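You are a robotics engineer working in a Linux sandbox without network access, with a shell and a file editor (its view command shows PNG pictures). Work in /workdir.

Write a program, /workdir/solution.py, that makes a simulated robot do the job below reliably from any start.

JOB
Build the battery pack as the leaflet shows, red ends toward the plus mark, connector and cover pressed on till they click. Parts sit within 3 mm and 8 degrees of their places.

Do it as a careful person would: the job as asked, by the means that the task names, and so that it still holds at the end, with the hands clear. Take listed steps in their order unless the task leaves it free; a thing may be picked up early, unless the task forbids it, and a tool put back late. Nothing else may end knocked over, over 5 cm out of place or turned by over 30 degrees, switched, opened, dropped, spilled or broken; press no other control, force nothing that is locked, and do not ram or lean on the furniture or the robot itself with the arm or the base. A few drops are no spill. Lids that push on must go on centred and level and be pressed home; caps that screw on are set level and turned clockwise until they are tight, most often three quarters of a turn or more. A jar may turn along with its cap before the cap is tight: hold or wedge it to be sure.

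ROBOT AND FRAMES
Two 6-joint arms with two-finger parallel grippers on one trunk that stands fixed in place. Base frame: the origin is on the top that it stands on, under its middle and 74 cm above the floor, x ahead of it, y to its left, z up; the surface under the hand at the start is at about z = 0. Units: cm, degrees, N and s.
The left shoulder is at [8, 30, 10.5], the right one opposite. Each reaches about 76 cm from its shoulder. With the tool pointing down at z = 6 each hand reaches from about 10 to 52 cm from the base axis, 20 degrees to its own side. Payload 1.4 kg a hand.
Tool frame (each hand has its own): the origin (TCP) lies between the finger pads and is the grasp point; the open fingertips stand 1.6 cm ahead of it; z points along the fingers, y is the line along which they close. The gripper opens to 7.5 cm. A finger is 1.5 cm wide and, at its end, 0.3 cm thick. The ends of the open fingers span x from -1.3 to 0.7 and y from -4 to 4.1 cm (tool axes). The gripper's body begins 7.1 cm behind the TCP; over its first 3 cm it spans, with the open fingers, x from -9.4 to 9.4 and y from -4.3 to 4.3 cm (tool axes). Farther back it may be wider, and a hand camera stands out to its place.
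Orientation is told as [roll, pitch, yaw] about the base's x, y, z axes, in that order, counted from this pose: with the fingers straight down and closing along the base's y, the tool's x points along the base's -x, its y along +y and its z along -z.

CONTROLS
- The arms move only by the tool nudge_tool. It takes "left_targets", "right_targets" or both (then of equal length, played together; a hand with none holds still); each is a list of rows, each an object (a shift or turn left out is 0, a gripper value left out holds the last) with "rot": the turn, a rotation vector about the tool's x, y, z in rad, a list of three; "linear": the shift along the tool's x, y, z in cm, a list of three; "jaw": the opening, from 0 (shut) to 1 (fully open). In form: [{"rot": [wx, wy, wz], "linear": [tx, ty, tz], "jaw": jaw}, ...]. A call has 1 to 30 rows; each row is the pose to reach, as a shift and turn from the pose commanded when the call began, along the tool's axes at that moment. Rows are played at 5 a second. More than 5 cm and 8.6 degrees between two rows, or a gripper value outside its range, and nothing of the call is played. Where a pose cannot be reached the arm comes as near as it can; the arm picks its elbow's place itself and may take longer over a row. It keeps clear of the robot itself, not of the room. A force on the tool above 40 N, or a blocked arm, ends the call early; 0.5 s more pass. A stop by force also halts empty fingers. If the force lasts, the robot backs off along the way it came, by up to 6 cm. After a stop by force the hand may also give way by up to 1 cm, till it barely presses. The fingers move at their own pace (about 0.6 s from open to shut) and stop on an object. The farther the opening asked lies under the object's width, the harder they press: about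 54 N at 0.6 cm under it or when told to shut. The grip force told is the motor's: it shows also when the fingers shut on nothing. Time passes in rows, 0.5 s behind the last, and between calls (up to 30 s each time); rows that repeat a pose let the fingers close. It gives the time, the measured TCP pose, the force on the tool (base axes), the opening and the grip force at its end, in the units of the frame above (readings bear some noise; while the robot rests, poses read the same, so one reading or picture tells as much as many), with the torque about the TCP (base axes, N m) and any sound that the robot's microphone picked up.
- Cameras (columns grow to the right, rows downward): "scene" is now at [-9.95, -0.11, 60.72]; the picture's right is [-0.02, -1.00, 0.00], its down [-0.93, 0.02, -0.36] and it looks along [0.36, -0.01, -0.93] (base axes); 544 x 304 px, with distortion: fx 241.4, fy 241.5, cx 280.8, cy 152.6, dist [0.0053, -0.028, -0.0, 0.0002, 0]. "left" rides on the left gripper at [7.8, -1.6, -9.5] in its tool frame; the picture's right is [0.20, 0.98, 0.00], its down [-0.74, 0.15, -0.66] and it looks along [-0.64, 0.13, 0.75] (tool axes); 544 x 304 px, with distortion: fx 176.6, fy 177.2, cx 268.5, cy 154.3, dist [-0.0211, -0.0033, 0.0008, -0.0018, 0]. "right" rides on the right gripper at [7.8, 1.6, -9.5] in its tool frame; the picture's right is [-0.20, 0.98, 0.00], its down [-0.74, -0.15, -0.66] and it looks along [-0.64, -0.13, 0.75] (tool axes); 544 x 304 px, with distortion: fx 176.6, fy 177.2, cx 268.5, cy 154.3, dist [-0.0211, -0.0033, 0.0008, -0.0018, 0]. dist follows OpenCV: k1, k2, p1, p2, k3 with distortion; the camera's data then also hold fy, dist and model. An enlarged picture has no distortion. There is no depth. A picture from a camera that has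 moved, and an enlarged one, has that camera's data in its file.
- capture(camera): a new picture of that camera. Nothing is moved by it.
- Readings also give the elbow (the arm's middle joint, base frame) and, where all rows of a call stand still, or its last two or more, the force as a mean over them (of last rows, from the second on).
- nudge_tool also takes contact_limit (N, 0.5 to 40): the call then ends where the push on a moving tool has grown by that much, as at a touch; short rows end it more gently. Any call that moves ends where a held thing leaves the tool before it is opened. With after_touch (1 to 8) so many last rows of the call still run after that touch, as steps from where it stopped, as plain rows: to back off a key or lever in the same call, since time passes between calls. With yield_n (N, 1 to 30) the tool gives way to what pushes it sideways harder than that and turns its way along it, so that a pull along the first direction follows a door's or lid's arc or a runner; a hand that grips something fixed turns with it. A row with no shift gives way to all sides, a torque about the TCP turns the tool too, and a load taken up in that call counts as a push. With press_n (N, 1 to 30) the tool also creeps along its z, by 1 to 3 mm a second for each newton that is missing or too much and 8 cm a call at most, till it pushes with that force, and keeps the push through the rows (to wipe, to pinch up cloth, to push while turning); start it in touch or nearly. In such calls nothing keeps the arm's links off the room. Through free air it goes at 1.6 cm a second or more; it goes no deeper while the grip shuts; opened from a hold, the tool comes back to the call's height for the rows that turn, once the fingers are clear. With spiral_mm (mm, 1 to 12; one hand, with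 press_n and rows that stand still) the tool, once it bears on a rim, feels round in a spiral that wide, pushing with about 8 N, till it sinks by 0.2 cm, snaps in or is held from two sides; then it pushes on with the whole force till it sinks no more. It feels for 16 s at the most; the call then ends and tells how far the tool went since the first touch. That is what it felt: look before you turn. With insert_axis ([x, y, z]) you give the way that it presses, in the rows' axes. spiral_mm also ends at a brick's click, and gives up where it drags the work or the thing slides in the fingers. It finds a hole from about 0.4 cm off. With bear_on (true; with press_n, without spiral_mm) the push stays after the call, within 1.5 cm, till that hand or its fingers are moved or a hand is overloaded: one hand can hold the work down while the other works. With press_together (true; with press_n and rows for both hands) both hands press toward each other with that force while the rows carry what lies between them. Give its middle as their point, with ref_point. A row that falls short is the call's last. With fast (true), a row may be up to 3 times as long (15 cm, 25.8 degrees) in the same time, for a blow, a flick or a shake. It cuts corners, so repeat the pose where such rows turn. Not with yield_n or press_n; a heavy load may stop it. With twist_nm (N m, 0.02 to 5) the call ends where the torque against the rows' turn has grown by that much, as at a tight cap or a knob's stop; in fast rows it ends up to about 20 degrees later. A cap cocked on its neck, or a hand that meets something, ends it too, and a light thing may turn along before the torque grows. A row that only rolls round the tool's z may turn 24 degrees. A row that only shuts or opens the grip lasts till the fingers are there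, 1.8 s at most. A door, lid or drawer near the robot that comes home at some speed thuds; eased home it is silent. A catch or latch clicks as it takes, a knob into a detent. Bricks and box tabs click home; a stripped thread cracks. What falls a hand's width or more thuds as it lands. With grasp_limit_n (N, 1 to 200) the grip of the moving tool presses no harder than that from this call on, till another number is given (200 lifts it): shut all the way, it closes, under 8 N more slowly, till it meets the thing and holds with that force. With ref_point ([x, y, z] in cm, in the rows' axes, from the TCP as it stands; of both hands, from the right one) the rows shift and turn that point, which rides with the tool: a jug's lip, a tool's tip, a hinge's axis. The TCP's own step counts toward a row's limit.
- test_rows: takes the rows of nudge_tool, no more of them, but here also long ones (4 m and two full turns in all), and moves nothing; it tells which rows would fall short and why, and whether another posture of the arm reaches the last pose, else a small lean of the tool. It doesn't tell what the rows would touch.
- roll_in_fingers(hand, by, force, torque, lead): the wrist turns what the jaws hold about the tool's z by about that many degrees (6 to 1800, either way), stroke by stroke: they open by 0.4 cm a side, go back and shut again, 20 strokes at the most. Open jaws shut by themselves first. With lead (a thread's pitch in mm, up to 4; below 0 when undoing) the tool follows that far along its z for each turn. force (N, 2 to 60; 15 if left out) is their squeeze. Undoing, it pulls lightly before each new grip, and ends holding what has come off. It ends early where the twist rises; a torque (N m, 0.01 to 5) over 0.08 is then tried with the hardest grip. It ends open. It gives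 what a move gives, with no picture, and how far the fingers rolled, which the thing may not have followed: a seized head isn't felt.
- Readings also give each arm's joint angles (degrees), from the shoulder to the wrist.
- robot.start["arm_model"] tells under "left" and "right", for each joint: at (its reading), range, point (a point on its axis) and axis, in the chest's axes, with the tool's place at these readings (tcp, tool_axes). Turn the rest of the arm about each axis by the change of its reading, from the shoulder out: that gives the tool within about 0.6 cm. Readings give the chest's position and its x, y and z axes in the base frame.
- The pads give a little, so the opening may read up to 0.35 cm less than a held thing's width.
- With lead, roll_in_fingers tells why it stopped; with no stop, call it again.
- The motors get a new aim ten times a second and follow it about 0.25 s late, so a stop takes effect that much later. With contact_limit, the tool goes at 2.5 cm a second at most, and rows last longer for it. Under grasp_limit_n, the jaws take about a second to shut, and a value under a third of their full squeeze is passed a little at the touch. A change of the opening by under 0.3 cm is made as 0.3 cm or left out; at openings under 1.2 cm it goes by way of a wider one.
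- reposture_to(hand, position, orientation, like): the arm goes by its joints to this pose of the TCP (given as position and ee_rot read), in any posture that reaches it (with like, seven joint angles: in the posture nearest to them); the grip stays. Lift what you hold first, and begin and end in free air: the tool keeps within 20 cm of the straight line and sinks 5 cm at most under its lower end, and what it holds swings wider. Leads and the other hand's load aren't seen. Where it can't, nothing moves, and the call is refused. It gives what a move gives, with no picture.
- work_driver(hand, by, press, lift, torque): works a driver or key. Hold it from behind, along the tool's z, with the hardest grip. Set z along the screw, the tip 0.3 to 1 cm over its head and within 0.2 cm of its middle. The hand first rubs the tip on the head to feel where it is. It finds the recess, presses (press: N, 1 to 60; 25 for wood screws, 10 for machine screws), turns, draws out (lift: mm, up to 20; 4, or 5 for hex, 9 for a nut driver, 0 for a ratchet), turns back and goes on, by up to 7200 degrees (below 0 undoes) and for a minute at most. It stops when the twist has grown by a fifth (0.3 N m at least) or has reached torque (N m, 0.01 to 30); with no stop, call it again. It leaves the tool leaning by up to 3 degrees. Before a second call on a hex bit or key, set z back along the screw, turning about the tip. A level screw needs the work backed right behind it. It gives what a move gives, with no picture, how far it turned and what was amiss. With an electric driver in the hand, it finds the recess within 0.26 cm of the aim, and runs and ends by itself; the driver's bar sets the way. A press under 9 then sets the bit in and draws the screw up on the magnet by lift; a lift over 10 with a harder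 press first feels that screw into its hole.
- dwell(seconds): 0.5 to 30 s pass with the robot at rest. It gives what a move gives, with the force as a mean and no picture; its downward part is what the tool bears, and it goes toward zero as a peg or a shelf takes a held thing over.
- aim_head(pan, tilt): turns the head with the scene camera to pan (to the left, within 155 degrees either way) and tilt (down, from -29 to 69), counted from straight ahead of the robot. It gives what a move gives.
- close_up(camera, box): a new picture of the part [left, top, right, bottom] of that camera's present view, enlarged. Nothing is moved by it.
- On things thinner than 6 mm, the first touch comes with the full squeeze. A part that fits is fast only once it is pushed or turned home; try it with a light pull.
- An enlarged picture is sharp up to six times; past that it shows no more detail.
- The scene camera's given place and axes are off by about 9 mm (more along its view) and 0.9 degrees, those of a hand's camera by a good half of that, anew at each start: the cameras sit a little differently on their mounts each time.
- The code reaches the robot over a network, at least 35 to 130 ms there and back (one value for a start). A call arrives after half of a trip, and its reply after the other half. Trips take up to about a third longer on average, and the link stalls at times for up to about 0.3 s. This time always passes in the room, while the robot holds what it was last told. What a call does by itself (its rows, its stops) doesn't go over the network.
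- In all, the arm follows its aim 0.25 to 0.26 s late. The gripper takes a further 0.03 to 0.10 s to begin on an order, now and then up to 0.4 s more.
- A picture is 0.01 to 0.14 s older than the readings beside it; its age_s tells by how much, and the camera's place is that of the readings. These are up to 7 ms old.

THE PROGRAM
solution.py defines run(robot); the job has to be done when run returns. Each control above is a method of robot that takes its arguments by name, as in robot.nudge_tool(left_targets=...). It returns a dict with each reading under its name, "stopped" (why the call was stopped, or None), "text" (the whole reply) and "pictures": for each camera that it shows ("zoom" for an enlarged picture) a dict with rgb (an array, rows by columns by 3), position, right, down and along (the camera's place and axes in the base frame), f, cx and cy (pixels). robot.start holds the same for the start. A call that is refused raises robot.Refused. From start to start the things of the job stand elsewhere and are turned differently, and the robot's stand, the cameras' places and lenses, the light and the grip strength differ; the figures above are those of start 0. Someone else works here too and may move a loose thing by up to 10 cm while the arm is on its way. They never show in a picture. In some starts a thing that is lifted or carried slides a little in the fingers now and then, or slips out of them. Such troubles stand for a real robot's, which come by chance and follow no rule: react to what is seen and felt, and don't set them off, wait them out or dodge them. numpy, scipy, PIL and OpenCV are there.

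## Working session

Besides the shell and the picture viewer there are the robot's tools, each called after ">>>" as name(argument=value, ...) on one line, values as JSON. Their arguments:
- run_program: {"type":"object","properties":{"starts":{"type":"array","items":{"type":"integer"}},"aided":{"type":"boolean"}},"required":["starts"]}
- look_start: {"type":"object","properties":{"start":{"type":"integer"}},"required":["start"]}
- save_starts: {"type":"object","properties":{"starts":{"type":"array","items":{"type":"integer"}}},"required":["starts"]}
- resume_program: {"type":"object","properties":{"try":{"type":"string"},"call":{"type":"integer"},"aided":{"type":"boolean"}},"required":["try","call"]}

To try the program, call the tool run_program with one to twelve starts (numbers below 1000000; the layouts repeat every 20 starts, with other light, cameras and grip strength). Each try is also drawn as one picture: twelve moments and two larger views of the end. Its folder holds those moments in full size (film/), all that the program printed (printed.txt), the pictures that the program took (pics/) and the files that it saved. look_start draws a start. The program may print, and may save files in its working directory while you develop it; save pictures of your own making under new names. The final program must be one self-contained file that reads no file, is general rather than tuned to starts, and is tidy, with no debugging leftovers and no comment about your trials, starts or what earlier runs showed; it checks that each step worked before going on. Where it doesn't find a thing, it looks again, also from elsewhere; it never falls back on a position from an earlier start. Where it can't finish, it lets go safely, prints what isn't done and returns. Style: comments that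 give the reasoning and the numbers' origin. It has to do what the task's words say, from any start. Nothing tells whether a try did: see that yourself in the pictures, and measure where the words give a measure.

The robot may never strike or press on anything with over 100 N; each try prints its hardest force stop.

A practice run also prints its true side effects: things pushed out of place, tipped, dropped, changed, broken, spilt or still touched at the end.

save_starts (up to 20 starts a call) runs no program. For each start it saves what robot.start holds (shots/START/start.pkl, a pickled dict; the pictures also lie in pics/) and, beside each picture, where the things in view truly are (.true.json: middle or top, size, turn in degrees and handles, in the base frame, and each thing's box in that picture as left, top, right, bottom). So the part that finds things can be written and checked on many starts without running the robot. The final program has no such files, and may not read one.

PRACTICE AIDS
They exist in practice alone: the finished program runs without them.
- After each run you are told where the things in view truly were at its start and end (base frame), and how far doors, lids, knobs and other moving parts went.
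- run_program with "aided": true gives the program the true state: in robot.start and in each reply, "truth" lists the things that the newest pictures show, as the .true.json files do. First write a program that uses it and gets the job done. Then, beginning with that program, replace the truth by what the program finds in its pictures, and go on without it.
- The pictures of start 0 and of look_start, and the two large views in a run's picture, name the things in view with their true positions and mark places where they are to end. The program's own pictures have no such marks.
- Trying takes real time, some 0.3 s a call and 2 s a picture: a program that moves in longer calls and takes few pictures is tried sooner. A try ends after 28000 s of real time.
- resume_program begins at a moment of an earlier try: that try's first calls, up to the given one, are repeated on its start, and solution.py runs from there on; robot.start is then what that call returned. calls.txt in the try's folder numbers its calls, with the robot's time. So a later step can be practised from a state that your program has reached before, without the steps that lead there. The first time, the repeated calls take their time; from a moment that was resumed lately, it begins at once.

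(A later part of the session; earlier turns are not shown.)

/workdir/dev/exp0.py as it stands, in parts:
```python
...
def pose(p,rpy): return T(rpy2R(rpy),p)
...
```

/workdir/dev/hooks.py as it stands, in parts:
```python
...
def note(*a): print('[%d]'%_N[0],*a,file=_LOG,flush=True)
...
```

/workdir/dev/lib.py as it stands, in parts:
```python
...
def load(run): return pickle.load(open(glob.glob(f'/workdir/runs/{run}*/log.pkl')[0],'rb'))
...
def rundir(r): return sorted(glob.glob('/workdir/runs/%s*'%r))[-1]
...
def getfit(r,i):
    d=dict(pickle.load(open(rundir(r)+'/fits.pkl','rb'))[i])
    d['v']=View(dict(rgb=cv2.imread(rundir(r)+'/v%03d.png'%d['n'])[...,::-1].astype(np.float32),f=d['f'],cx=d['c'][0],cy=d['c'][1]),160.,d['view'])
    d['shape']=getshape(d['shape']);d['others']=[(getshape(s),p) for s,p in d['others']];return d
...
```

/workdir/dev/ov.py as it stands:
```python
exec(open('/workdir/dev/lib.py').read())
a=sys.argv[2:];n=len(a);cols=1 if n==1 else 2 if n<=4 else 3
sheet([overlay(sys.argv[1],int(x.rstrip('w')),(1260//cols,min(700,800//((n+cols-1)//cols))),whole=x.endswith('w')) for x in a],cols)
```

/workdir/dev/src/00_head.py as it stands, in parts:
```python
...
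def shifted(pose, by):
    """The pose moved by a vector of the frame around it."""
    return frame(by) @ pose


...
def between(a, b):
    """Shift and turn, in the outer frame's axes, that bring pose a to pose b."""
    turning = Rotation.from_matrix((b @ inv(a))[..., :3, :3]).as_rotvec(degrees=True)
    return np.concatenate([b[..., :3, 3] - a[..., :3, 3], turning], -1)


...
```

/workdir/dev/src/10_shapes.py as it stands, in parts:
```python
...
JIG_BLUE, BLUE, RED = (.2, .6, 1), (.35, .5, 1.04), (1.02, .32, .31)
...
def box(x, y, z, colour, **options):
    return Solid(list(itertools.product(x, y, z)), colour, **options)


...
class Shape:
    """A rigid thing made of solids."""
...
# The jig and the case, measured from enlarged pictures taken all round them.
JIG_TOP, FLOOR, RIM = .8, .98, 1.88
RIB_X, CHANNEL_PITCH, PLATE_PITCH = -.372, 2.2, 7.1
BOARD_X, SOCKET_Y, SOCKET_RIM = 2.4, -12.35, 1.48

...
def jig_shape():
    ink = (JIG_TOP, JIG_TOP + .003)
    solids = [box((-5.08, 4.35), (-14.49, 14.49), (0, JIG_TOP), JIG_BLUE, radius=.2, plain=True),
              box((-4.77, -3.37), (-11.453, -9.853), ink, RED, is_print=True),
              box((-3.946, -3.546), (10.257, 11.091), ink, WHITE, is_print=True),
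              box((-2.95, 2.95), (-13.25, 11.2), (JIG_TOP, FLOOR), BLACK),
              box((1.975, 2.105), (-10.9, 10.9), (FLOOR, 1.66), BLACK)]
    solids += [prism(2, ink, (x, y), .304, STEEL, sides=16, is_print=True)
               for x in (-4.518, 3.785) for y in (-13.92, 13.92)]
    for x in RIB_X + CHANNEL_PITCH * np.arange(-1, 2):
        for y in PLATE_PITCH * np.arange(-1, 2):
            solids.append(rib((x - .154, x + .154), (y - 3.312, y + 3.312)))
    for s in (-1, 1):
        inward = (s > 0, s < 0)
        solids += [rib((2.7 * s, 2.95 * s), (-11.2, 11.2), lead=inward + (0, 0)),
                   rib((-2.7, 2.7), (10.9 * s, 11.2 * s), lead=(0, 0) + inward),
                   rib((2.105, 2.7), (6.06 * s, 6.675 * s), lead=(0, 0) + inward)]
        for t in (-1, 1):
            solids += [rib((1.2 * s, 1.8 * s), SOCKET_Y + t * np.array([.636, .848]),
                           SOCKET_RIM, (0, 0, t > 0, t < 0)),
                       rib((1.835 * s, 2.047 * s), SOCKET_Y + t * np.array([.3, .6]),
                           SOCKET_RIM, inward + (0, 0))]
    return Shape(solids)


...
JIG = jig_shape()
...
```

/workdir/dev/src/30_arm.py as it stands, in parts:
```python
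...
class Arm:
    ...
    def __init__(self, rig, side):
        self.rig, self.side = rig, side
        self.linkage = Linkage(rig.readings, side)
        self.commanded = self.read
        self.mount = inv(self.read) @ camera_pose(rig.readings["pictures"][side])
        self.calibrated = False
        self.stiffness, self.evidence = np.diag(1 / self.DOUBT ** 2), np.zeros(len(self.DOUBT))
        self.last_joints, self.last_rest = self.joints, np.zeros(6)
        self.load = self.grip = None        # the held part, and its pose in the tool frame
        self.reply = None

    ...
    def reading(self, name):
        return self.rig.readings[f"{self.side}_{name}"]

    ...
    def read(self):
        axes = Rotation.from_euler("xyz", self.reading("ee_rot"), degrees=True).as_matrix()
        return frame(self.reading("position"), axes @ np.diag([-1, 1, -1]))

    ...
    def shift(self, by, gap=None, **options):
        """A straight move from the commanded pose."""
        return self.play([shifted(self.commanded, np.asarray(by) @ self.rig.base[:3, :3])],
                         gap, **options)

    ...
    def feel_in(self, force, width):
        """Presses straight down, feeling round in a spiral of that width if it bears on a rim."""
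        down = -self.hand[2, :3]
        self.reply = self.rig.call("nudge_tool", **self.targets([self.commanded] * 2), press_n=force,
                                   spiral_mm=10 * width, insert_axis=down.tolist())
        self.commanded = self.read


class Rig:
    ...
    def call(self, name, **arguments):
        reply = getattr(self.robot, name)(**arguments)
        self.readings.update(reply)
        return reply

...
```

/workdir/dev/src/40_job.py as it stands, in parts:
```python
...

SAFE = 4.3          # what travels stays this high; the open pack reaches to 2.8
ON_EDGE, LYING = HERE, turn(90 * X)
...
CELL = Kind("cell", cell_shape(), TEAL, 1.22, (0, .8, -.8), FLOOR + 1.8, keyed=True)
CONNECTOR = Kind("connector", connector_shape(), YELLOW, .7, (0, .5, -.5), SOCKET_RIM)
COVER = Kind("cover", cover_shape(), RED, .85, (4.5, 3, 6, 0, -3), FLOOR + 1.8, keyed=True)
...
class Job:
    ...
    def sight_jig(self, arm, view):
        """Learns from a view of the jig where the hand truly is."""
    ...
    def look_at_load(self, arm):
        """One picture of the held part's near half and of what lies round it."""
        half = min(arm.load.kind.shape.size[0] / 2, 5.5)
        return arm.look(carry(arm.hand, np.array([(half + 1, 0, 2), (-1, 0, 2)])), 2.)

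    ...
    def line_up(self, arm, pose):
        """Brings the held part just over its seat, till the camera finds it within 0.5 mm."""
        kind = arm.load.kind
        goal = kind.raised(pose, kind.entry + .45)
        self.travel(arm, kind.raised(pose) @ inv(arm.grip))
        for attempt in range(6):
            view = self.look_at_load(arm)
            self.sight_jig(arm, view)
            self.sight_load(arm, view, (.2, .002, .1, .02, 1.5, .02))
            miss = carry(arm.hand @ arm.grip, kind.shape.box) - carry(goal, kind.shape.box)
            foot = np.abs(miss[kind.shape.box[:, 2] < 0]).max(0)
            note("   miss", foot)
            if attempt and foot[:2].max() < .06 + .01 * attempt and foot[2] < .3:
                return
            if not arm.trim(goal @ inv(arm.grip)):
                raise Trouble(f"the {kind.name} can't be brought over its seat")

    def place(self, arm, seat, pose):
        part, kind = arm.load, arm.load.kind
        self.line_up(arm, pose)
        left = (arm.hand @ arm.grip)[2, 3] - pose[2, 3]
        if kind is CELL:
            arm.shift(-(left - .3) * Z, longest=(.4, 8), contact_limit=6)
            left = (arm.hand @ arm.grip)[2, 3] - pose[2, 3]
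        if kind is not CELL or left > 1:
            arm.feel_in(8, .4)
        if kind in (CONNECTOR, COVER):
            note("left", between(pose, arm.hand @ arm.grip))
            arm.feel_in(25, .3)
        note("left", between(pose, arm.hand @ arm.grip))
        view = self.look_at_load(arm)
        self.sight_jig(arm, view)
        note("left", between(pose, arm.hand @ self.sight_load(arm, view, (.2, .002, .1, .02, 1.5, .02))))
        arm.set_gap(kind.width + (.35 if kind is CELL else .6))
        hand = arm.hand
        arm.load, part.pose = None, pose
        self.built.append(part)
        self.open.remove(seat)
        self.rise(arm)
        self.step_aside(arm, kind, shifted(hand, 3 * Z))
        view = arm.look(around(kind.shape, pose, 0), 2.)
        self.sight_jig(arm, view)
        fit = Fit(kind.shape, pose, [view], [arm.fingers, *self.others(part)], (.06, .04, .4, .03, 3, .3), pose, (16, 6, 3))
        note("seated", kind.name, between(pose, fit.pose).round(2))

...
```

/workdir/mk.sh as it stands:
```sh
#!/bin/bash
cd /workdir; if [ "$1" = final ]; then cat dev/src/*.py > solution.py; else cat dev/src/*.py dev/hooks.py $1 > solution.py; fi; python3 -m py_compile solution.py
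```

```bash
cd /workdir && ls start0 start0/pics shots | head -40; python3 - <<'E'
import pickle,glob,json
C=pickle.load(open('/workdir/runs/019_start11/calls.pkl','rb'))
for i in (94,95,270):
  for t in C[i][2].get('truth',[]): print(i,{k:v for k,v in t.items() if k not in('box',)})
f=glob.glob('/workdir/shots/11/pics/*scene*.true.json')
print(f); print(open(f[0]).read()[:3000])
E
```

```text
shots:
0
1
10
11
12
13
14
15
16
17
18
19
2
3
4
5
6
7
8
9

start0:
pics

start0/pics:
000_left.json
000_left.png
000_right.json
000_right.png
000_scene.json
000_scene.png
94 {'name': 'battery cell', 'centre': [20.9, 22.5, 1.5], 'size': [1.8, 1.8, 6.5], 'yaw': 90.0, 'tilt': 90, 'foot_top_z': [0.5, 2.4]}
94 {'name': 'battery cell', 'centre': [20.9, 17.9, 1.5], 'size': [1.8, 1.8, 6.5], 'yaw': 90.0, 'tilt': 90, 'foot_top_z': [0.5, 2.4]}
94 {'name': 'battery cell', 'centre': [20.9, 13.3, 1.5], 'size': [1.8, 1.8, 6.5], 'yaw': 90.0, 'tilt': 90, 'foot_top_z': [0.5, 2.4]}
94 {'name': 'battery cell', 'centre': [20.9, 8.7, 1.5], 'size': [1.8, 1.8, 6.5], 'yaw': 90.0, 'tilt': 90, 'foot_top_z': [0.5, 2.4]}
94 {'name': 'battery cell', 'centre': [20.9, 4.1, 1.5], 'size': [1.8, 1.8, 6.5], 'yaw': 90.0, 'tilt': 90, 'foot_top_z': [0.5, 2.4]}
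94 {'name': 'battery cell', 'centre': [20.9, -0.5, 1.5], 'size': [1.8, 1.8, 6.5], 'yaw': 90.0, 'tilt': 90, 'foot_top_z': [0.5, 2.4]}
94 {'name': 'blue contact plate', 'centre': [33.0, 10.6, 2.2], 'size': [0.4, 4.5, 1.8], 'yaw': 90.0, 'tilt': 10, 'foot_top_z': [1.2, 3.1]}
94 {'name': 'white contact plate', 'centre': [20.9, -6.5, 1.4], 'size': [0.4, 4.5, 1.8], 'yaw': -90.0, 'tilt': 0, 'foot_top_z': [0.5, 2.4]}
94 {'name': 'white contact plate', 'centre': [20.9, -22.1, 1.4], 'size': [0.4, 4.5, 1.8], 'yaw': -90.0, 'tilt': 0, 'foot_top_z': [0.5, 2.4]}
94 {'name': 'red contact plate', 'centre': [20.9, -11.7, 1.4], 'size': [0.4, 4.5, 1.8], 'yaw': -90.0, 'tilt': 0, 'foot_top_z': [0.5, 2.4]}
94 {'name': 'protection board', 'centre': [35.7, -0.1, 2.1], 'size': [12.0, 0.5, 1.8], 'yaw': -90.0, 'tilt': 0, 'foot_top_z': [1.2, 3.1]}
94 {'name': 'battery connector', 'centre': [27.6, -33.5, 0.8], 'size': [1.2, 3.6, 1.6], 'yaw': -140.0, 'tilt': 0, 'foot_top_z': [0.0, 1.6]}
94 {'name': 'battery cover', 'centre': [42.9, 9.9, 0.6], 'size': [22.4, 5.9, 1.2], 'yaw': -93.0, 'tilt': 0, 'foot_top_z': [0.0, 1.3]}
94 {'name': 'coin cell', 'centre': [26.4, 33.0, 1.0], 'size': [2.0, 2.0, 0.3], 'yaw': -90.0, 'tilt': 0, 'foot_top_z': [0.8, 1.1]}
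94 {'name': 'leaflet', 'centre': [59.1, 0.0, 13.3], 'size': [42.0, 19.3, 26.5], 'yaw': -92.0, 'tilt': 0, 'foot_top_z': [0.0, 26.5]}
94 {'name': 'lid hinge', 'centre': [33.9, 36.0, 1.4], 'size': [3.2, 1.4, 1.2], 'yaw': 0.0, 'tilt': 0, 'foot_top_z': [0.8, 2.1]}
95 {'name': 'battery cell', 'centre': [20.9, 22.5, 1.5], 'size': [1.8, 1.8, 6.5], 'yaw': 90.0, 'tilt': 90, 'foot_top_z': [0.5, 2.4]}
95 {'name': 'battery cell', 'centre': [20.9, 17.9, 1.5], 'size': [1.8, 1.8, 6.5], 'yaw': 90.0, 'tilt': 90, 'foot_top_z': [0.5, 2.4]}
95 {'name': 'battery cell', 'centre': [20.9, 13.3, 1.5], 'size': [1.8, 1.8, 6.5], 'yaw': 90.0, 'tilt': 90, 'foot_top_z': [0.5, 2.4]}
95 {'name': 'battery cell', 'centre': [20.9, 8.7, 1.5], 'size': [1.8, 1.8, 6.5], 'yaw': 90.0, 'tilt': 90, 'foot_top_z': [0.5, 2.4]}
95 {'name': 'battery cell', 'centre': [20.9, 4.1, 1.5], 'size': [1.8, 1.8, 6.5], 'yaw': 90.0, 'tilt': 90, 'foot_top_z': [0.5, 2.4]}
95 {'name': 'battery cell', 'centre': [20.9, -0.5, 1.5], 'size': [1.8, 1.8, 6.5], 'yaw': 90.0, 'tilt': 90, 'foot_top_z': [0.5, 2.4]}
95 {'name': 'blue contact plate', 'centre': [33.0, 10.6, 2.1], 'size': [0.4, 4.5, 1.8], 'yaw': 90.0, 'tilt': 0, 'foot_top_z': [1.2, 3.1]}
95 {'name': 'white contact plate', 'centre': [20.9, -6.5, 1.4], 'size': [0.4, 4.5, 1.8], 'yaw': -90.0, 'tilt': 0, 'foot_top_z': [0.5, 2.4]}
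95 {'name': 'white contact plate', 'centre': [20.9, -22.1, 1.4], 'size': [0.4, 4.5, 1.8], 'yaw': -90.0, 'tilt': 0, 'foot_top_z': [0.5, 2.4]}
95 {'name': 'red contact plate', 'centre': [20.9, -11.7, 1.4], 'size': [0.4, 4.5, 1.8], 'yaw': -90.0, 'tilt': 0, 'foot_top_z': [0.5, 2.4]}
95 {'name': 'protection board', 'centre': [35.7, -0.1, 2.1], 'size': [12.0, 0.5, 1.8], 'yaw': -90.0, 'tilt': 0, 'foot_top_z': [1.2, 3.1]}
95 {'name': 'battery connector', 'centre': [27.6, -33.5, 0.8], 'size': [1.2, 3.6, 1.6], 'yaw': -140.0, 'tilt': 0, 'foot_top_z': [0.0, 1.6]}
95 {'name': 'battery cover', 'centre': [42.9, 9.9, 0.6], 'size': [22.4, 5.9, 1.2], 'yaw': -93.0, 'tilt': 0, 'foot_top_z': [0.0, 1.3]}
95 {'name': 'leaflet', 'centre': [59.1, 0.0, 13.3], 'size': [42.0, 19.3, 26.5], 'yaw': -92.0, 'tilt': 0, 'foot_top_z': [0.0, 26.5]}
95 {'name': 'coin cell', 'centre': [26.4, 33.0, 1.0], 'size': [2.0, 2.0, 0.3], 'yaw': -90.0, 'tilt': 0, 'foot_top_z': [0.8, 1.1]}
270 {'name': 'battery cell', 'centre': [20.9, 22.5, 1.5], 'size': [1.8, 1.8, 6.5], 'yaw': 90.0, 'tilt': 90, 'foot_top_z': [0.5, 2.4]}
270 {'name': 'battery cell', 'centre': [20.9, 17.9, 1.5], 'size': [1.8, 1.8, 6.5], 'yaw': 90.0, 'tilt': 90, 'foot_top_z': [0.5, 2.4]}
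270 {'name': 'battery cell', 'centre': [20.9, 13.3, 1.5], 'size': [1.8, 1.8, 6.5], 'yaw': 90.0, 'tilt': 90, 'foot_top_z': [0.5, 2.4]}
270 {'name': 'battery cell', 'centre': [20.9, 8.7, 1.5], 'size': [1.8, 1.8, 6.5], 'yaw': 90.0, 'tilt': 90, 'foot_top_z': [0.5, 2.4]}
270 {'name': 'battery cell', 'centre': [20.9, 4.1, 1.5], 'size': [1.8, 1.8, 6.5], 'yaw': 90.0, 'tilt': 90, 'foot_top_z': [0.5, 2.4]}
270 {'name': 'battery cell', 'centre': [20.9, -0.5, 1.5], 'size': [1.8, 1.8, 6.5], 'yaw': 90.0, 'tilt': 90, 'foot_top_z': [0.5, 2.4]}
270 {'name': 'blue contact plate', 'centre': [33.0, 10.6, 2.1], 'size': [0.4, 4.5, 1.8], 'yaw': 90.0, 'tilt': 0, 'foot_top_z': [1.2, 3.1]}
270 {'name': 'white contact plate', 'centre': [33.1, -0.4, 2.3], 'size': [0.4, 4.5, 1.8], 'yaw': -12.0, 'tilt': 90, 'foot_top_z': [2.1, 2.5]}
270 {'name': 'white contact plate', 'centre': [33.2, -5.7, 3.0], 'size': [0.4, 4.5, 1.8], 'yaw': -99.0, 'tilt': 0, 'foot_top_z': [2.1, 4.0]}
270 {'name': 'red contact plate', 'centre': [20.8, -11.6, 1.4], 'size': [0.4, 4.5, 1.8], 'yaw': -90.0, 'tilt': 14, 'foot_top_z': [0.5, 2.3]}
270 {'name': 'protection board', 'centre': [35.7, 0.1, 2.1], 'size': [12.0, 0.5, 1.8], 'yaw': -90.0, 'tilt': 0, 'foot_top_z': [1.2, 3.1]}
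270 {'name': 'battery connector', 'centre': [27.6, -33.5, 0.8], 'size': [1.2, 3.6, 1.6], 'yaw': -140.0, 'tilt': 0, 'foot_top_z': [0.0, 1.6]}
270 {'name': 'battery cover', 'centre': [42.9, 9.9, 0.6], 'size': [22.4, 5.9, 1.2], 'yaw': -93.0, 'tilt': 0, 'foot_top_z': [0.0, 1.3]}
270 {'name': 'memory stick', 'centre': [19.6, 50.0, 1.0], 'size': [6.8, 3.0, 0.4], 'yaw': -90.0, 'tilt': 0, 'foot_top_z': [0.8, 1.2]}
270 {'name': 'processor', 'centre': [26.4, 51.8, 1.0], 'size': [3.5, 3.5, 0.4], 'yaw': 0.0, 'tilt': 0, 'foot_top_z': [0.8, 1.2]}
270 {'name': 'radio card', 'centre': [26.4, 45.0, 1.0], 'size': [3.0, 2.7, 0.4], 'yaw': -90.0, 'tilt': 0, 'foot_top_z': [0.8, 1.2]}
['/workdir/shots/11/pics/000_scene.true.json']
{"time_s": 0.0, "things": [{"name": "battery cell", "centre": [20.9, 22.5, 1.5], "size": [1.8, 1.8, 6.5], "yaw": 90.0, "tilt": 90, "foot_top_z": [0.5, 2.4], "box": [192, 200, 206, 227]}, {"name": "battery cell", "centre": [20.9, 17.9, 1.5], "size": [1.8, 1.8, 6.5], "yaw": 90.0, "tilt": 90, "foot_top_z": [0.5, 2.4], "box": [211, 200, 224, 228]}, {"name": "battery cell", "centre": [20.9, 13.3, 1.5], "size": [1.8, 1.8, 6.5], "yaw": 90.0, "tilt": 90, "foot_top_z": [0.5, 2.4], "box": [230, 202, 242, 229]}, {"name": "battery cell", "centre": [20.9, 8.7, 1.5], "size": [1.8, 1.8, 6.5], "yaw": 90.0, "tilt": 90, "foot_top_z": [0.5, 2.4], "box": [249, 203, 260, 231]}, {"name": "battery cell", "centre": [20.9, 4.1, 1.5], "size": [1.8, 1.8, 6.5], "yaw": 90.0, "tilt": 90, "foot_top_z": [0.5, 2.4], "box": [268, 204, 278, 231]}, {"name": "battery cell", "centre": [20.9, -0.5, 1.5], "size": [1.8, 1.8, 6.5], "yaw": 90.0, "tilt": 90, "foot_top_z": [0.5, 2.4], "box": [287, 205, 296, 232]}, {"name": "blue contact plate", "centre": [20.9, -16.9, 1.4], "size": [0.4, 4.5, 1.8], "yaw": -90.0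, "tilt": 0, "foot_top_z": [0.5, 2.4], "box": [357, 213, 362, 233]}, {"name": "white contact plate", "centre": [20.9, -6.5, 1.4], "size": [0.4, 4.5, 1.8], "yaw": -90.0, "tilt": 0, "foot_top_z": [0.5, 2.4], "box": [315, 210, 318, 231]}, {"name": "white contact plate", "centre": [20.9, -22.1, 1.4], "size": [0.4, 4.5, 1.8], "yaw": -90.0, "tilt": 0, "foot_top_z": [0.5, 2.4], "box": [379, 215, 385, 235]}, {"name": "red contact plate", "centre": [20.9, -11.7, 1.4], "size": [0.4, 4.5, 1.8], "yaw": -90.0, "tilt": 0, "foot_top_z": [0.5, 2.4], "box": [337, 212, 340, 232]}, {"name": "protection board", "centre": [36.1, -25.2, 0.9], "size": [12.0, 0.5, 1.8], "yaw": -128.0, "tilt": 0, "foot_top_z": [0.0, 1.9], "box": [364, 161, 405, 188]}, {"name": "battery connector", "centre": [27.6, -33.5, 0.8], "size": [1.2, 3.6, 1.6], "yaw": -140.0, "tilt": 0, "foot_top_z": [0.0, 1.6], "box": [414, 197, 428, 210]}, {"name": "battery cover", "centre": [42.9, 9.9, 0.6], "size": [22.4, 5.9, 1.2], "yaw": -93.0, "tilt": 0, "foot_top_z": [0.0, 1.3], "box": [222, 138, 299, 161]}, {"name": "lid hinge", "centre": [33.9, 36.0, 1.4], "size": [3.2, 1.4, 1.2], "yaw": 0.0, "tilt": 0, "foot_top_z": [0.8, 2.1], "box": [160, 162, 169, 174]}, {"name": "lid hinge", "centre": [33.9, 41.0, 1.4], "size": [3.2, 1.4, 1.2], "yaw": 0.0, "tilt": 0, "foot_top_z": [0.8, 2.1], "box": [143, 161, 153, 172]}, {"name": "coin cell", "centre": [26.4, 33.0, 1.0], "size": [2.0, 2.0, 0.3], "yaw": -90.0, "tilt": 0, "foot_top_z": [0.8, 1.1], "box": [162, 189, 170, 196]}]}
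```

View /workdir/runs/020_start11/film.png

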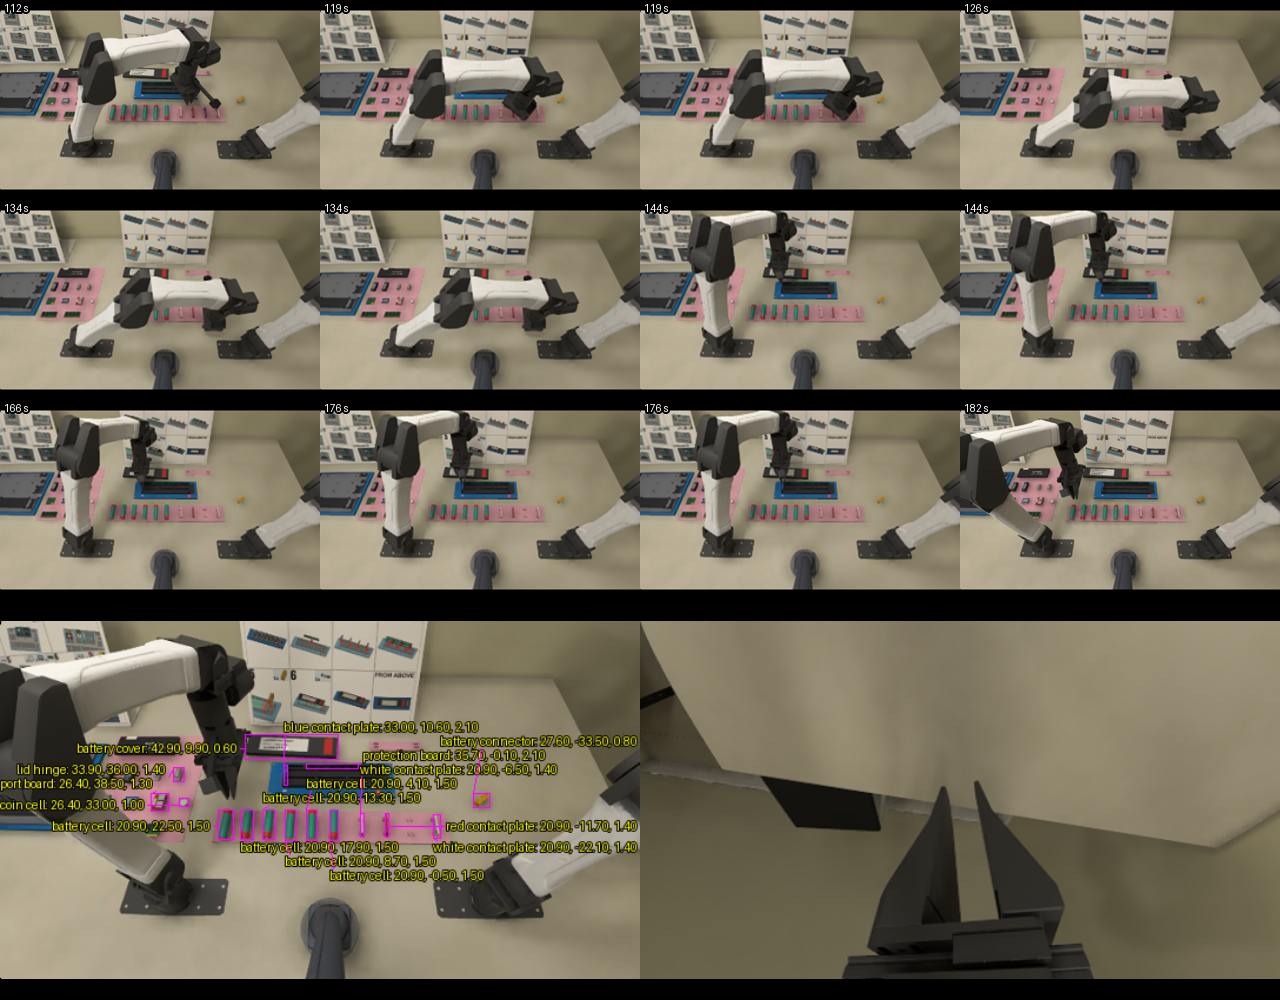

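```bash
cd /workdir && cat > solution.py <<'E'
import time, numpy as np
def run(robot):
    f=open('notes.txt','w')
    def show(tag,r,t0=None):
        odd=[l for l in r['text'].split('\n') if not l.startswith(('left_','right_','chest','head','left joints','right joints'))]
        print(tag,r.get('left_position'),r.get('left_ee_rot'),r.get('left_wrist_force'),r.get('left_mean force'),r.get('left_finger_gap'),r.get('left_grasp_force'),odd,'' if t0 is None else round(time.time()-t0,1),file=f,flush=True)
        return r
    z={'linear':[0,0,0]}
    r=show('start',robot.start)
    def sync(r):
        try: r=show('repost',robot.reposture_to(hand='left',position=r['left_position'],orientation=r['left_ee_rot'],like=r['left_joint angles']))
        except robot.Refused as e: print('refused',e,file=f)
        return show('hold',robot.nudge_tool(left_targets=[z]*2))
    r=sync(r)
    for F in (25,):
        r=show('press',robot.nudge_tool(left_targets=[z]*15,press_n=F,insert_axis=[-.14,0,.99],spiral_mm=1))
        r=sync(r)
        r=sync(r)
    r=show('open',robot.nudge_tool(left_targets=[{'jaw':.99/7.5}]*2))
    r=show('up',robot.nudge_tool(left_targets=[{'linear':[.14*k,0,-k]} for k in (1,2,3,4)]))
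    r=show('hold',robot.nudge_tool(left_targets=[z]*2))
    # bare fingers on the table
    r=show('shut',robot.nudge_tool(left_targets=[{'linear':[4*k,0,0],'jaw':0} for k in (1,2)]))
    r=show('down',robot.nudge_tool(left_targets=[{'linear':[-.14*k,0,k]} for k in range(1,9)],contact_limit=8))
    r=sync(r)
    r=show('down',robot.nudge_tool(left_targets=[{'linear':[-.14*k*.5,0,k*.5]} for k in range(1,13)]))
    r=sync(r)
    r=show('up',robot.nudge_tool(left_targets=[{'linear':[.14*k,0,-k]} for k in (1,2,3,4)]))
E
```

```text
(no output)
```

>>> resume_program(try="runs/019_start11", call=90, aided=true)

```text
start 11: the program ran to its end; ended at 206 s after 18 calls; force stops 0; side effects: none; picture: runs/021_start11/film.png
truly, at the start (base frame, cm): battery cell middle [20.9, 22.5, 1.5], turned 90.0 degrees; battery cell middle [20.9, 17.9, 1.5], turned 90.0 degrees; battery cell middle [20.9, 13.3, 1.5], turned 90.0 degrees; battery cell middle [20.9, 8.7, 1.5], turned 90.0 degrees; battery cell middle [20.9, 4.1, 1.5], turned 90.0 degrees; battery cell middle [20.9, -0.5, 1.5], turned 90.0 degrees; blue contact plate middle [20.9, -16.9, 1.4], turned -90.0 degrees; white contact plate middle [20.9, -6.5, 1.4], turned -90.0 degrees; white contact plate middle [20.9, -22.1, 1.4], turned -90.0 degrees; red contact plate middle [20.9, -11.7, 1.4], turned -90.0 degrees; protection board middle [36.1, -25.2, 0.9], turned -128.0 degrees; battery connector middle [27.6, -33.5, 0.8], turned -140.0 degrees; battery cover middle [42.9, 9.9, 0.6], turned -93.0 degrees; lid hinge middle [33.9, 36.0, 1.4], turned 0.0 degrees; lid hinge middle [33.9, 41.0, 1.4], turned 0.0 degrees; coin cell middle [26.4, 33.0, 1.0], turned -90.0 degrees
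truly, at the end (base frame, cm): battery cell middle [20.9, 22.5, 1.5], turned 90.0 degrees; battery cell middle [20.9, 17.9, 1.5], turned 90.0 degrees; battery cell middle [20.9, 13.3, 1.5], turned 90.0 degrees; battery cell middle [20.9, 8.7, 1.5], turned 90.0 degrees; battery cell middle [20.9, 4.1, 1.5], turned 90.0 degrees; battery cell middle [20.9, -0.5, 1.5], turned 90.0 degrees; blue contact plate middle [32.8, 10.7, 2.1], turned 90.0 degrees; white contact plate middle [20.9, -6.5, 1.4], turned -90.0 degrees; white contact plate middle [20.9, -22.1, 1.4], turned -90.0 degrees; red contact plate middle [20.9, -11.7, 1.4], turned -90.0 degrees; protection board middle [35.7, -0.1, 2.1], turned -90.0 degrees; battery connector middle [27.6, -33.5, 0.8], turned -140.0 degrees; battery cover middle [42.9, 9.9, 0.6], turned -93.0 degrees; coin cell middle [26.4, 33.0, 1.0], turned -90.0 degrees; lid hinge middle [33.9, 36.0, 1.4], turned 0.0 degrees; port board middle [26.4, 38.5, 1.3], turned -90.0 degrees
```

```bash
cd /workdir && cat runs/021_start11/notes.txt
```

```text
start [33.2, 9.93, 3.94] [-0.6, 7.7, -2.4] [2.4, -0.2, 9.9] [0.11, 1.04, 9.09] 0.26 59.8 ['clock: 166.3', 'the left tool went since the first touch: [0.02, -0.07, 0.02]'] 
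repost [33.08, 10.04, 4.14] [-0.5, 8.0, -2.4] [2.5, -0.7, 1.0] None 0.26 60.6 ['clock: 167.2'] 
hold [33.09, 10.03, 4.11] [-0.5, 8.0, -2.4] [1.1, 0.0, 0.9] [0.7, 0.02, 0.9] 0.26 59.8 ['clock: 168.2'] 
press [33.18, 9.94, 3.94] [-0.3, 8.6, -2.1] [0.6, 2.0, 10.0] [0.15, 1.13, 9.35] 0.26 60.0 ['clock: 185.6', 'the left tool went since the first touch: [-0.01, -0.02, -0.01]'] 
repost [33.0, 10.09, 4.12] [-0.2, 9.0, -2.2] [2.1, -1.0, 0.2] None 0.26 60.2 ['clock: 186.5'] 
hold [33.01, 10.07, 4.1] [-0.2, 9.0, -2.2] [0.0, -0.4, 0.2] [-0.78, 0.77, 0.32] 0.26 59.6 ['clock: 187.5'] 
repost [32.97, 10.08, 4.14] [-0.2, 9.1, -2.2] [0.8, 0.6, -0.5] None 0.26 59.9 ['clock: 188.3'] 
hold [32.98, 10.09, 4.13] [-0.2, 9.1, -2.2] [0.1, 0.1, -0.1] [-0.26, 0.26, 0.12] 0.26 60.1 ['clock: 189.3'] 
open [32.99, 10.1, 4.13] [-0.2, 9.1, -2.2] [0.0, 0.0, 0.2] [0.04, 0.36, -0.05] 0.96 0.1 ['clock: 190.6'] 
up [33.02, 10.23, 7.74] [0.1, 9.5, -2.0] [-3.3, 0.4, -1.6] None 0.96 0.1 ['clock: 192.0'] 
hold [33.0, 10.18, 7.74] [0.1, 9.5, -2.1] [0.0, -1.0, -0.6] [-0.06, 0.14, -0.79] 0.96 0.1 ['clock: 193.0'] 
shut [25.31, 10.43, 9.21] [-0.1, 9.3, -2.1] [3.7, -1.4, -0.3] None 0.0 40.3 ['clock: 194.0'] 
down [25.19, 10.39, 1.83] [-0.4, 8.8, -2.2] [0.4, -1.1, 4.4] None 0.0 40.6 ['clock: 197.8'] 
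repost [25.16, 10.41, 1.88] [-0.3, 8.9, -2.1] [0.1, 1.0, -0.4] None 0.0 40.2 ['clock: 198.7'] 
hold [25.16, 10.4, 1.86] [-0.3, 8.9, -2.2] [-0.9, -0.8, 0.4] [-0.37, 0.4, 0.22] 0.0 40.1 ['clock: 199.7'] 
down [24.97, 10.51, 1.14] [-1.7, 10.5, -2.0] [7.1, 3.2, 35.0] None 0.0 40.8 ['clock: 202.7'] 
repost [25.11, 10.41, 1.84] [-2.3, 10.1, -1.9] [1.7, 1.5, 2.5] None 0.0 41.1 ['clock: 203.6'] 
hold [25.15, 10.41, 1.81] [-2.3, 10.1, -1.9] [1.1, 1.7, 4.4] [0.87, 1.13, 4.59] 0.0 40.6 ['clock: 204.6'] 
up [24.95, 10.64, 5.01] [-1.5, 10.8, -1.8] [2.8, -0.6, -0.7] None 0.0 40.3 ['clock: 206.0'] 
```

```bash
cd /workdir && python3 - <<'E'
import re
p='dev/src/10_shapes.py';s=open(p).read()
s=s.replace("JIG_TOP, FLOOR, RIM = .8, .98, 1.88","JIG_TOP, FLOOR, RIM = 1.02, 1.2, 2.1").replace("2.4, -12.35, 1.48","2.4, -12.35, 1.7").replace("(FLOOR, 1.66)","(FLOOR, 1.88)")
open(p,'w').write(s)
E
cat > /tmp/t.py <<'E'
exec(open('/workdir/dev/lib.py').read())
F=pickle.load(open(rundir('018')+'/fits.pkl','rb'))
ids=[i for i,d in enumerate(F) if d['shape']=='jig' and d['spread'][0]==.05]
print(ids)
for z0,r in ((0,.2),(0,.3),(.1,.2),(.22,.2),(.3,.2),(0,.1)):
    sol=list(JIG.solids);sol[0]=box((-5.08, 4.35), (-14.49, 14.49), (z0, JIG_TOP), JIG_BLUE, radius=r, plain=True);S=Shape(sol);q=[]
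    for i in ids[:9]:
        d=getfit('018',i);v=d['v'];v.pose=shifted(v.pose,.22*Z)
        f=Fit(S,HERE,[v],[(s,shifted(p,.22*Z)) for s,p in d['others']],(.05,)*3+(.3,)*3,shifted(d['a'][0],.22*Z),(2.5,2.5));q.append(f.quality)
    print(z0,r,np.round(q,3),np.mean(q).round(3))
E
OMP_NUM_THREADS=1 python3 /tmp/t.py
```

```text
[5, 7, 9, 14, 17, 20, 23, 29, 31, 33]
0 0.2 [0.578 0.697 0.721 0.837 0.77  0.737 0.639 0.705 0.708] 0.71
0 0.3 [0.575 0.703 0.737 0.844 0.784 0.741 0.637 0.689 0.713] 0.714
0.1 0.2 [0.573 0.7   0.731 0.837 0.77  0.737 0.639 0.699 0.725] 0.712
0.22 0.2 [0.573 0.7   0.701 0.837 0.77  0.737 0.639 0.688 0.714] 0.706
0.3 0.2 [0.588 0.695 0.69  0.837 0.77  0.737 0.639 0.681 0.664] 0.7
0 0.1 [0.578 0.688 0.682 0.83  0.762 0.737 0.633 0.722 0.698] 0.703
```

```bash
cd /workdir && python3 - <<'E'
p='dev/src/10_shapes.py';s=open(p).read()
s=s.replace("JIG_BLUE, radius=.2, plain=True","JIG_BLUE, radius=.25, plain=True")
open(p,'w').write(s)
p='dev/src/30_arm.py';s=open(p).read()
s=s.replace("""                self.commanded = self.read
                return False
            self.commanded = batch[-1]
        return True
""","""                self.relax()
                return False
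            self.commanded = batch[-1]
        return True

    def relax(self):
        \"\"\"Commands the pose that is read. That takes the force off whatever the hand bears
        on; and after a press or a stop it is the only way to know the command again.\"\"\"
        self.commanded = self.read
        try:
            self.rig.call("reposture_to", hand=self.side, position=self.reading("position"),
                          orientation=self.reading("ee_rot"), like=self.reading("joint angles"))
        except self.rig.robot.Refused:
            pass
""")
s=s.replace("""                                   spiral_mm=10 * width, insert_axis=down.tolist())
        self.commanded = self.read
""","""                                   spiral_mm=10 * width, insert_axis=down.tolist())
        self.relax()
""")
open(p,'w').write(s)
p='dev/src/40_job.py';s=open(p).read()
s=s.replace("SAFE = 4.3          # what travels stays this high; the open pack reaches to 2.8","SAFE = 4.6          # what travels stays this high; the pack reaches to 3.3")
a=s.index("        left = (arm.hand @ arm.grip)[2, 3] - pose[2, 3]\n        if kind is CELL");b=s.index("        view = self.look_at_load(arm)\n        self.sight_jig(arm, view)\n        note(\"left\"")
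s=s[:a]+"""        def left():
            note("left", between(pose, arm.hand @ arm.grip), arm.reading("wrist_force"))
            return (arm.hand @ arm.grip)[2, 3] - pose[2, 3]
        arm.shift(-(left() + (-.3 if kind is CELL else .6)) * Z, longest=(.25, 8))
        left()
        arm.relax()
        if left() > (.8 if kind is CELL else .4):
            arm.feel_in(8, .4)
        if kind in (CONNECTOR, COVER):
            for _ in range(8):
                arm.shift(-.6 * Z, longest=(.3, 8))
                left()
                if arm.reading("wrist_force")[2] > 28:
                    break
            arm.relax()
        left()
"""+s[b:]
open(p,'w').write(s)
E
./mk.sh
```

```text
(no output)
```

>>> run_program(starts=[11], aided=true)

```text
start 11: the program ran to its end; ended at 211 s after 151 calls; force stops 0; side effects: none; picture: runs/022_start11/film.png
truly, at the start (base frame, cm): battery cell middle [20.9, 22.5, 1.5], turned 90.0 degrees; battery cell middle [20.9, 17.9, 1.5], turned 90.0 degrees; battery cell middle [20.9, 13.3, 1.5], turned 90.0 degrees; battery cell middle [20.9, 8.7, 1.5], turned 90.0 degrees; battery cell middle [20.9, 4.1, 1.5], turned 90.0 degrees; battery cell middle [20.9, -0.5, 1.5], turned 90.0 degrees; blue contact plate middle [20.9, -16.9, 1.4], turned -90.0 degrees; white contact plate middle [20.9, -6.5, 1.4], turned -90.0 degrees; white contact plate middle [20.9, -22.1, 1.4], turned -90.0 degrees; red contact plate middle [20.9, -11.7, 1.4], turned -90.0 degrees; protection board middle [36.1, -25.2, 0.9], turned -128.0 degrees; battery connector middle [27.6, -33.5, 0.8], turned -140.0 degrees; battery cover middle [42.9, 9.9, 0.6], turned -93.0 degrees; lid hinge middle [33.9, 36.0, 1.4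], turned 0.0 degrees; lid hinge middle [33.9, 41.0, 1.4], turned 0.0 degrees; coin cell middle [26.4, 33.0, 1.0], turned -90.0 degrees
truly, at the end (base frame, cm): battery cell middle [20.9, 22.5, 1.5], turned 90.0 degrees; battery cell middle [20.9, 17.9, 1.5], turned 90.0 degrees; battery cell middle [20.9, 13.3, 1.5], turned 90.0 degrees; battery cell middle [20.9, 8.7, 1.5], turned 90.0 degrees; battery cell middle [20.9, 4.1, 1.5], turned 90.0 degrees; battery cell middle [20.9, -0.5, 1.5], turned 90.0 degrees; blue contact plate middle [32.9, 10.6, 2.1], turned -90.0 degrees; white contact plate middle [33.0, 3.5, 2.1], turned -90.0 degrees; white contact plate middle [20.9, -22.1, 1.4], turned -90.0 degrees; red contact plate middle [20.9, -11.7, 1.4], turned -90.0 degrees; protection board middle [35.7, 0.0, 2.1], turned -90.0 degrees; battery connector middle [27.6, -33.5, 0.8], turned -140.0 degrees; battery cover middle [42.9, 9.9, 0.6], turned -93.0 degrees; memory stick middle [19.6, 50.0, 1.0], turned -90.0 degrees; processor middle [26.4, 51.8, 1.0], turned 0.0 degrees; radio card middle [26.4, 45.0, 1.0], turned -90.0 degrees
Trouble("the fingers didn't close on the white plate")
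```

```bash
cd /workdir && cat runs/022_start11/notes.txt | cut -c1-220 | grep -v "sight_jig\|trim [0-3]"
```

```text
[0] park t=0
[13]    fit0 survey jig q0.76 n1226 [-0.31  0.22  0.18 -0.   -0.01  0.86]
[13] survey base [-32.91   0.07   0.  ] 3 2 [('cover', 9.6, 9.8), ('cell', -12.1, -0.4), ('cell', -12.0, 18.2), ('cell', -12.3, 13.4), ('cell', -12.3, 8.8), ('cell', -12.3, 4.2), ('cell', -12.3, 22.6), ('board', 2.9, -25
[13] plan right board [  2.9  -25.29   0.9 ] grasp [0.3  0.   1.78] [ 0.  0. -1.] seat [2.4 0.  2.1]
[13] meet_jig right t=16
[15]    gap 7.0 -> 6.99 0.1
[16]    fit1 calibrate fingers q0.91 n153 [-0.22  0.01  0.49  0.27  0.31  0.44]
[17]    gap 1.5 -> 1.44 0.0
[18]    fit2 calibrate fingers q0.70 n186 [-0.02 -0.01  0.01  0.1  -0.29 -0.61]
[21]    fit3 meet_jig jig q0.54 n1030 [-0.06 -0.27 -0.45 -2.33  0.67  0.04]
[25] plan right board [  2.9  -25.29   0.9 ] grasp [0.52 0.   1.8 ] [-0.14  0.   -0.99] seat [2.4 0.  2.1]
[25] pick right board t=35
[28]    fit10 sight_part board q0.61 n202 [-0.01  0.14 -0.35  0.07  0.38 -0.27]
[33]    fit11 sight_part board q0.63 n243 [ 0.02 -0.12  0.08  0.   -0.13 -0.06]
[35]    gap 0 -> 0.41 59.9
[36]    fit12 sight_load board q0.47 n141 [-0.08  0.02  0.    0.    0.    0.55]
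[37] place right board t=48
[39]    fit15 sight_load board q0.44 n140 [-0.05  0.    0.01  0.    0.99  0.01]
[39]    miss [0.15 0.43 2.1 ]
[44]       trim 5 [ 0.02 -0.04  0.03 -0.14 -0.09  0.15]
[45]    fit18 sight_load board q0.43 n138 [-0.07  0.   -0.02 -0.    1.53  0.  ]
[45]    miss [0.06 0.08 0.07]
[50]       trim 5 [ 0.04  0.02  0.17  0.23 -0.37 -0.04]
[51]    fit21 sight_load board q0.45 n138 [-0.07 -0.   -0.02 -0.    1.55  0.  ]
[51]    miss [0.16 0.04 0.23]
[55]       trim 4 [-0.02  0.03 -0.02  0.01  0.11  0.17]
[56]    fit24 sight_load board q0.41 n140 [-0.07  0.   -0.03 -0.01  1.4   0.01]
[56]    miss [0.05 0.01 0.06]
[56] left [ 0.04 -0.01  1.4   0.05 -0.04 -0.14] [-1.0, -1.6, -0.5]
[57] left [ 0.15  0.11  0.71  0.65 -0.43 -0.08] [2.1, 2.8, 6.4]
[58] left [ 0.12  0.14  0.76  0.65 -0.34 -0.07] [-1.3, -0.6, 0.0]
[59]    ! nudge_tool the right tool went since the first touch: [-0.14, 0.02, -0.72] | stopped in row 2 (right hand): it sank and bears again, or is held from two sides; the commanded pose is now the measured one
[60] left [-0.01  0.22  0.05  1.06 -0.42 -0.08] [0.3, 0.3, 0.1]
[61]    fit27 sight_load board q0.40 n133 [-0.02  0.    0.03 -0.    1.1   0.01]
[61] left [ 0.01  0.17  0.08  2.08 -0.39 -0.1 ]
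[62]    gap 1.05 -> 1.07 0.1
[65]    fit30 place board q0.63 n145 [ 0.13 -0.14  0.31 -0.02 -0.9  -0.81]
[65] seated board [-0.14 -0.13  0.31 -0.9   0.02 -0.81]
[65] plan right blue plate [-12.19 -16.91   1.4 ] grasp [-0.73  0.    1.79] [ 0.28 -0.   -0.96] seat [-0.36 10.65  2.1 ]
[65] pick right blue plate t=77
[67]    fit31 sight_part blue plate q0.84 n85 [-0.36  0.21  0.35 -0.01  0.05 -0.34]
[72]    fit32 sight_part blue plate q0.36 n122 [-0.11  0.06  0.09  0.    0.06 -0.39]
[74]    gap 0 -> 0.26 60.2
[75]    fit33 sight_load blue plate q0.44 n50 [-0.03  0.03  0.   -0.    0.    0.55]
[76] place right blue plate t=88
[78]    fit36 sight_load blue plate q0.53 n57 [-0.05  0.    0.04  0.   -0.4  -0.  ]
[78]    miss [0.01 0.12 2.03]
[81]    fit39 sight_load blue plate q0.40 n58 [-0.14  0.    0.15  0.   -1.86 -0.01]
[81]    miss [0.03 0.01 0.16]
[81] left [ 0.03  0.    1.2  -0.19  0.15  0.14] [0.2, -1.3, -0.8]
[82] left [ 0.03  0.05 -0.06  0.11 -0.03  0.22] [0.8, 0.7, 1.5]
[83] left [ 0.04  0.04 -0.04  0.2   0.08  0.15] [0.3, -1.0, 0.0]
[83] left [ 0.04  0.04 -0.04  0.2   0.08  0.15] [0.3, -1.0, 0.0]
[84]    fit42 sight_load blue plate q0.73 n33 [-0.06  0.    0.16  0.   -3.42 -0.01]
[84] left [ 0.04  0.04  0.16  0.08 -3.48  0.07]
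[85]    gap 0.99 -> 0.93 0.1
[88]    fit45 place blue plate q0.48 n66 [-0.05 -0.03  0.06 -0.    0.22 -0.17]
[88] seated blue plate [-0.05 -0.03  0.06 -0.    0.22 -0.17]
[88] plan left white plate [-12.24  -6.41   1.4 ] grasp [-0.3   0.    1.78] [ 0.  0. -1.] seat [-0.36  3.55  2.1 ]
[88] meet_jig left t=103
[88] park t=103
[91]    gap 7.0 -> 6.99 0.1
[92]    fit46 calibrate fingers q0.84 n170 [-0.44  1.13  0.47 -0.06  0.16 -0.21]
[93]    gap 1.5 -> 1.44 0.2
[94]    fit47 calibrate fingers q0.38 n196 [-0.02  0.02  0.05 -0.1  -0.32  0.43]
[97]    fit48 meet_jig jig q0.40 n985 [-0.16  0.33  0.68 -1.28 -1.6   2.38]
[101] plan left white plate [-12.24  -6.41   1.4 ] grasp [-0.3   0.    1.78] [ 0.  0. -1.] seat [-0.36  3.55  2.1 ]
[101] pick left white plate t=122
[103]    fit55 sight_part white plate q0.64 n108 [-0.03 -0.04  0.06  0.03 -0.42 -0.06]
[108]       trim 4 [ 0.   -0.03  0.06  0.06 -0.02 -0.01]
[110]    fit56 sight_part white plate q0.65 n110 [-0.05  0.08 -0.25  0.02  0.02  0.84]
[113]    gap 0 -> 0.3 60.6
[114]    fit57 sight_load white plate q0.54 n41 [-0.    0.05  0.    0.    0.    0.09]
[115] place left white plate t=131
[117]    fit60 sight_load white plate q1.00 n39 [ 0.23 -0.   -0.02 -0.    1.14  0.01]
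[117]    miss [0.22 0.31 2.  ]
[122]       trim 5 [-0.04  0.01 -0.04 -0.03  0.11 -0.05]
[123]    fit63 sight_load white plate q1.00 n40 [ 0.23 -0.   -0.03 -0.    1.18  0.01]
[123]    miss [0.08 0.06 0.04]
[128]       trim 5 [-0.   -0.04  0.09 -0.06 -0.17  0.02]
[129]    fit66 sight_load white plate q0.97 n39 [ 0.23 -0.   -0.02 -0.    1.11  0.01]
[129]    miss [0.06 0.1  0.13]
[132]    fit69 sight_load white plate q1.00 n39 [ 0.23 -0.   -0.03 -0.    1.17  0.01]
[132]    miss [0.05 0.08 0.14]
[132] left [0.05 0.08 1.22 0.16 0.01 0.03] [1.1, -1.3, -0.3]
[133] left [-0.02  0.09 -0.14 -0.05 -0.17 -0.08] [-0.6, 0.2, -0.9]
[134] left [-0.07  0.08 -0.1  -0.05 -0.17 -0.08] [0.1, 0.3, 0.3]
[134] left [-0.07  0.08 -0.1  -0.05 -0.17 -0.08] [0.1, 0.3, 0.3]
[135]    fit72 sight_load white plate q0.95 n37 [ 0.27 -0.    0.   -0.   -0.56  0.  ]
[135] left [ 0.31  0.1  -0.11 -0.09 -0.78  0.06]
[136]    gap 0.99 -> 0.96 0.1
[139]    fit75 place white plate q0.87 n61 [ 0.04 -0.    0.06  0.01 -0.89  0.14]
[139] seated white plate [ 0.04 -0.    0.06  0.01 -0.89  0.14]
[139] plan right white plate [-12.32 -22.1    1.4 ] grasp [-0.3   0.    1.78] [ 0.  0. -1.] seat [-0.36 -3.55  2.1 ]
[139] pick right white plate t=151
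[139] park t=151
[142]    fit76 sight_part white plate q0.59 n114 [ 0.46 -0.28  0.76 -0.01  0.17 -0.01]
[147]    fit77 sight_part white plate q0.45 n146 [ 0.16  0.09  0.52 -0.01  0.1   0.35]
[150]    gap 0 -> 0.0 41.4
[151]    gap 1.69 -> 1.7 0.0
[151] Traceback (most recent call last):
  File "solution.py", line 1467, in run
    try: _run(robot)
         ~~~~^^^^^^^
  File "solution.py", line 1396, in run
    Job(robot).build()
    ~~~~~~~~~~~~~~~~^^
  File "solution.py", line 1390, in build
    self.pick(arm, part, grasp)
    ~~~~~~~~~^^^^^^^^^^^^^^^^^^
  File "solution.py", line 1432, in g
    r=f(self,*a,**k)
  File "solution.py", line 1320, in pick
    raise Trouble(f"the fingers didn't close on the {kind.name}")
<run_path>.Trouble: the fingers didn't close on the white plate

[151] end t=162
```

```bash
cd /workdir && python3 dev/ov.py 022 76w 77w 55w 56w 42w 60w
```

```text
(no output)
```

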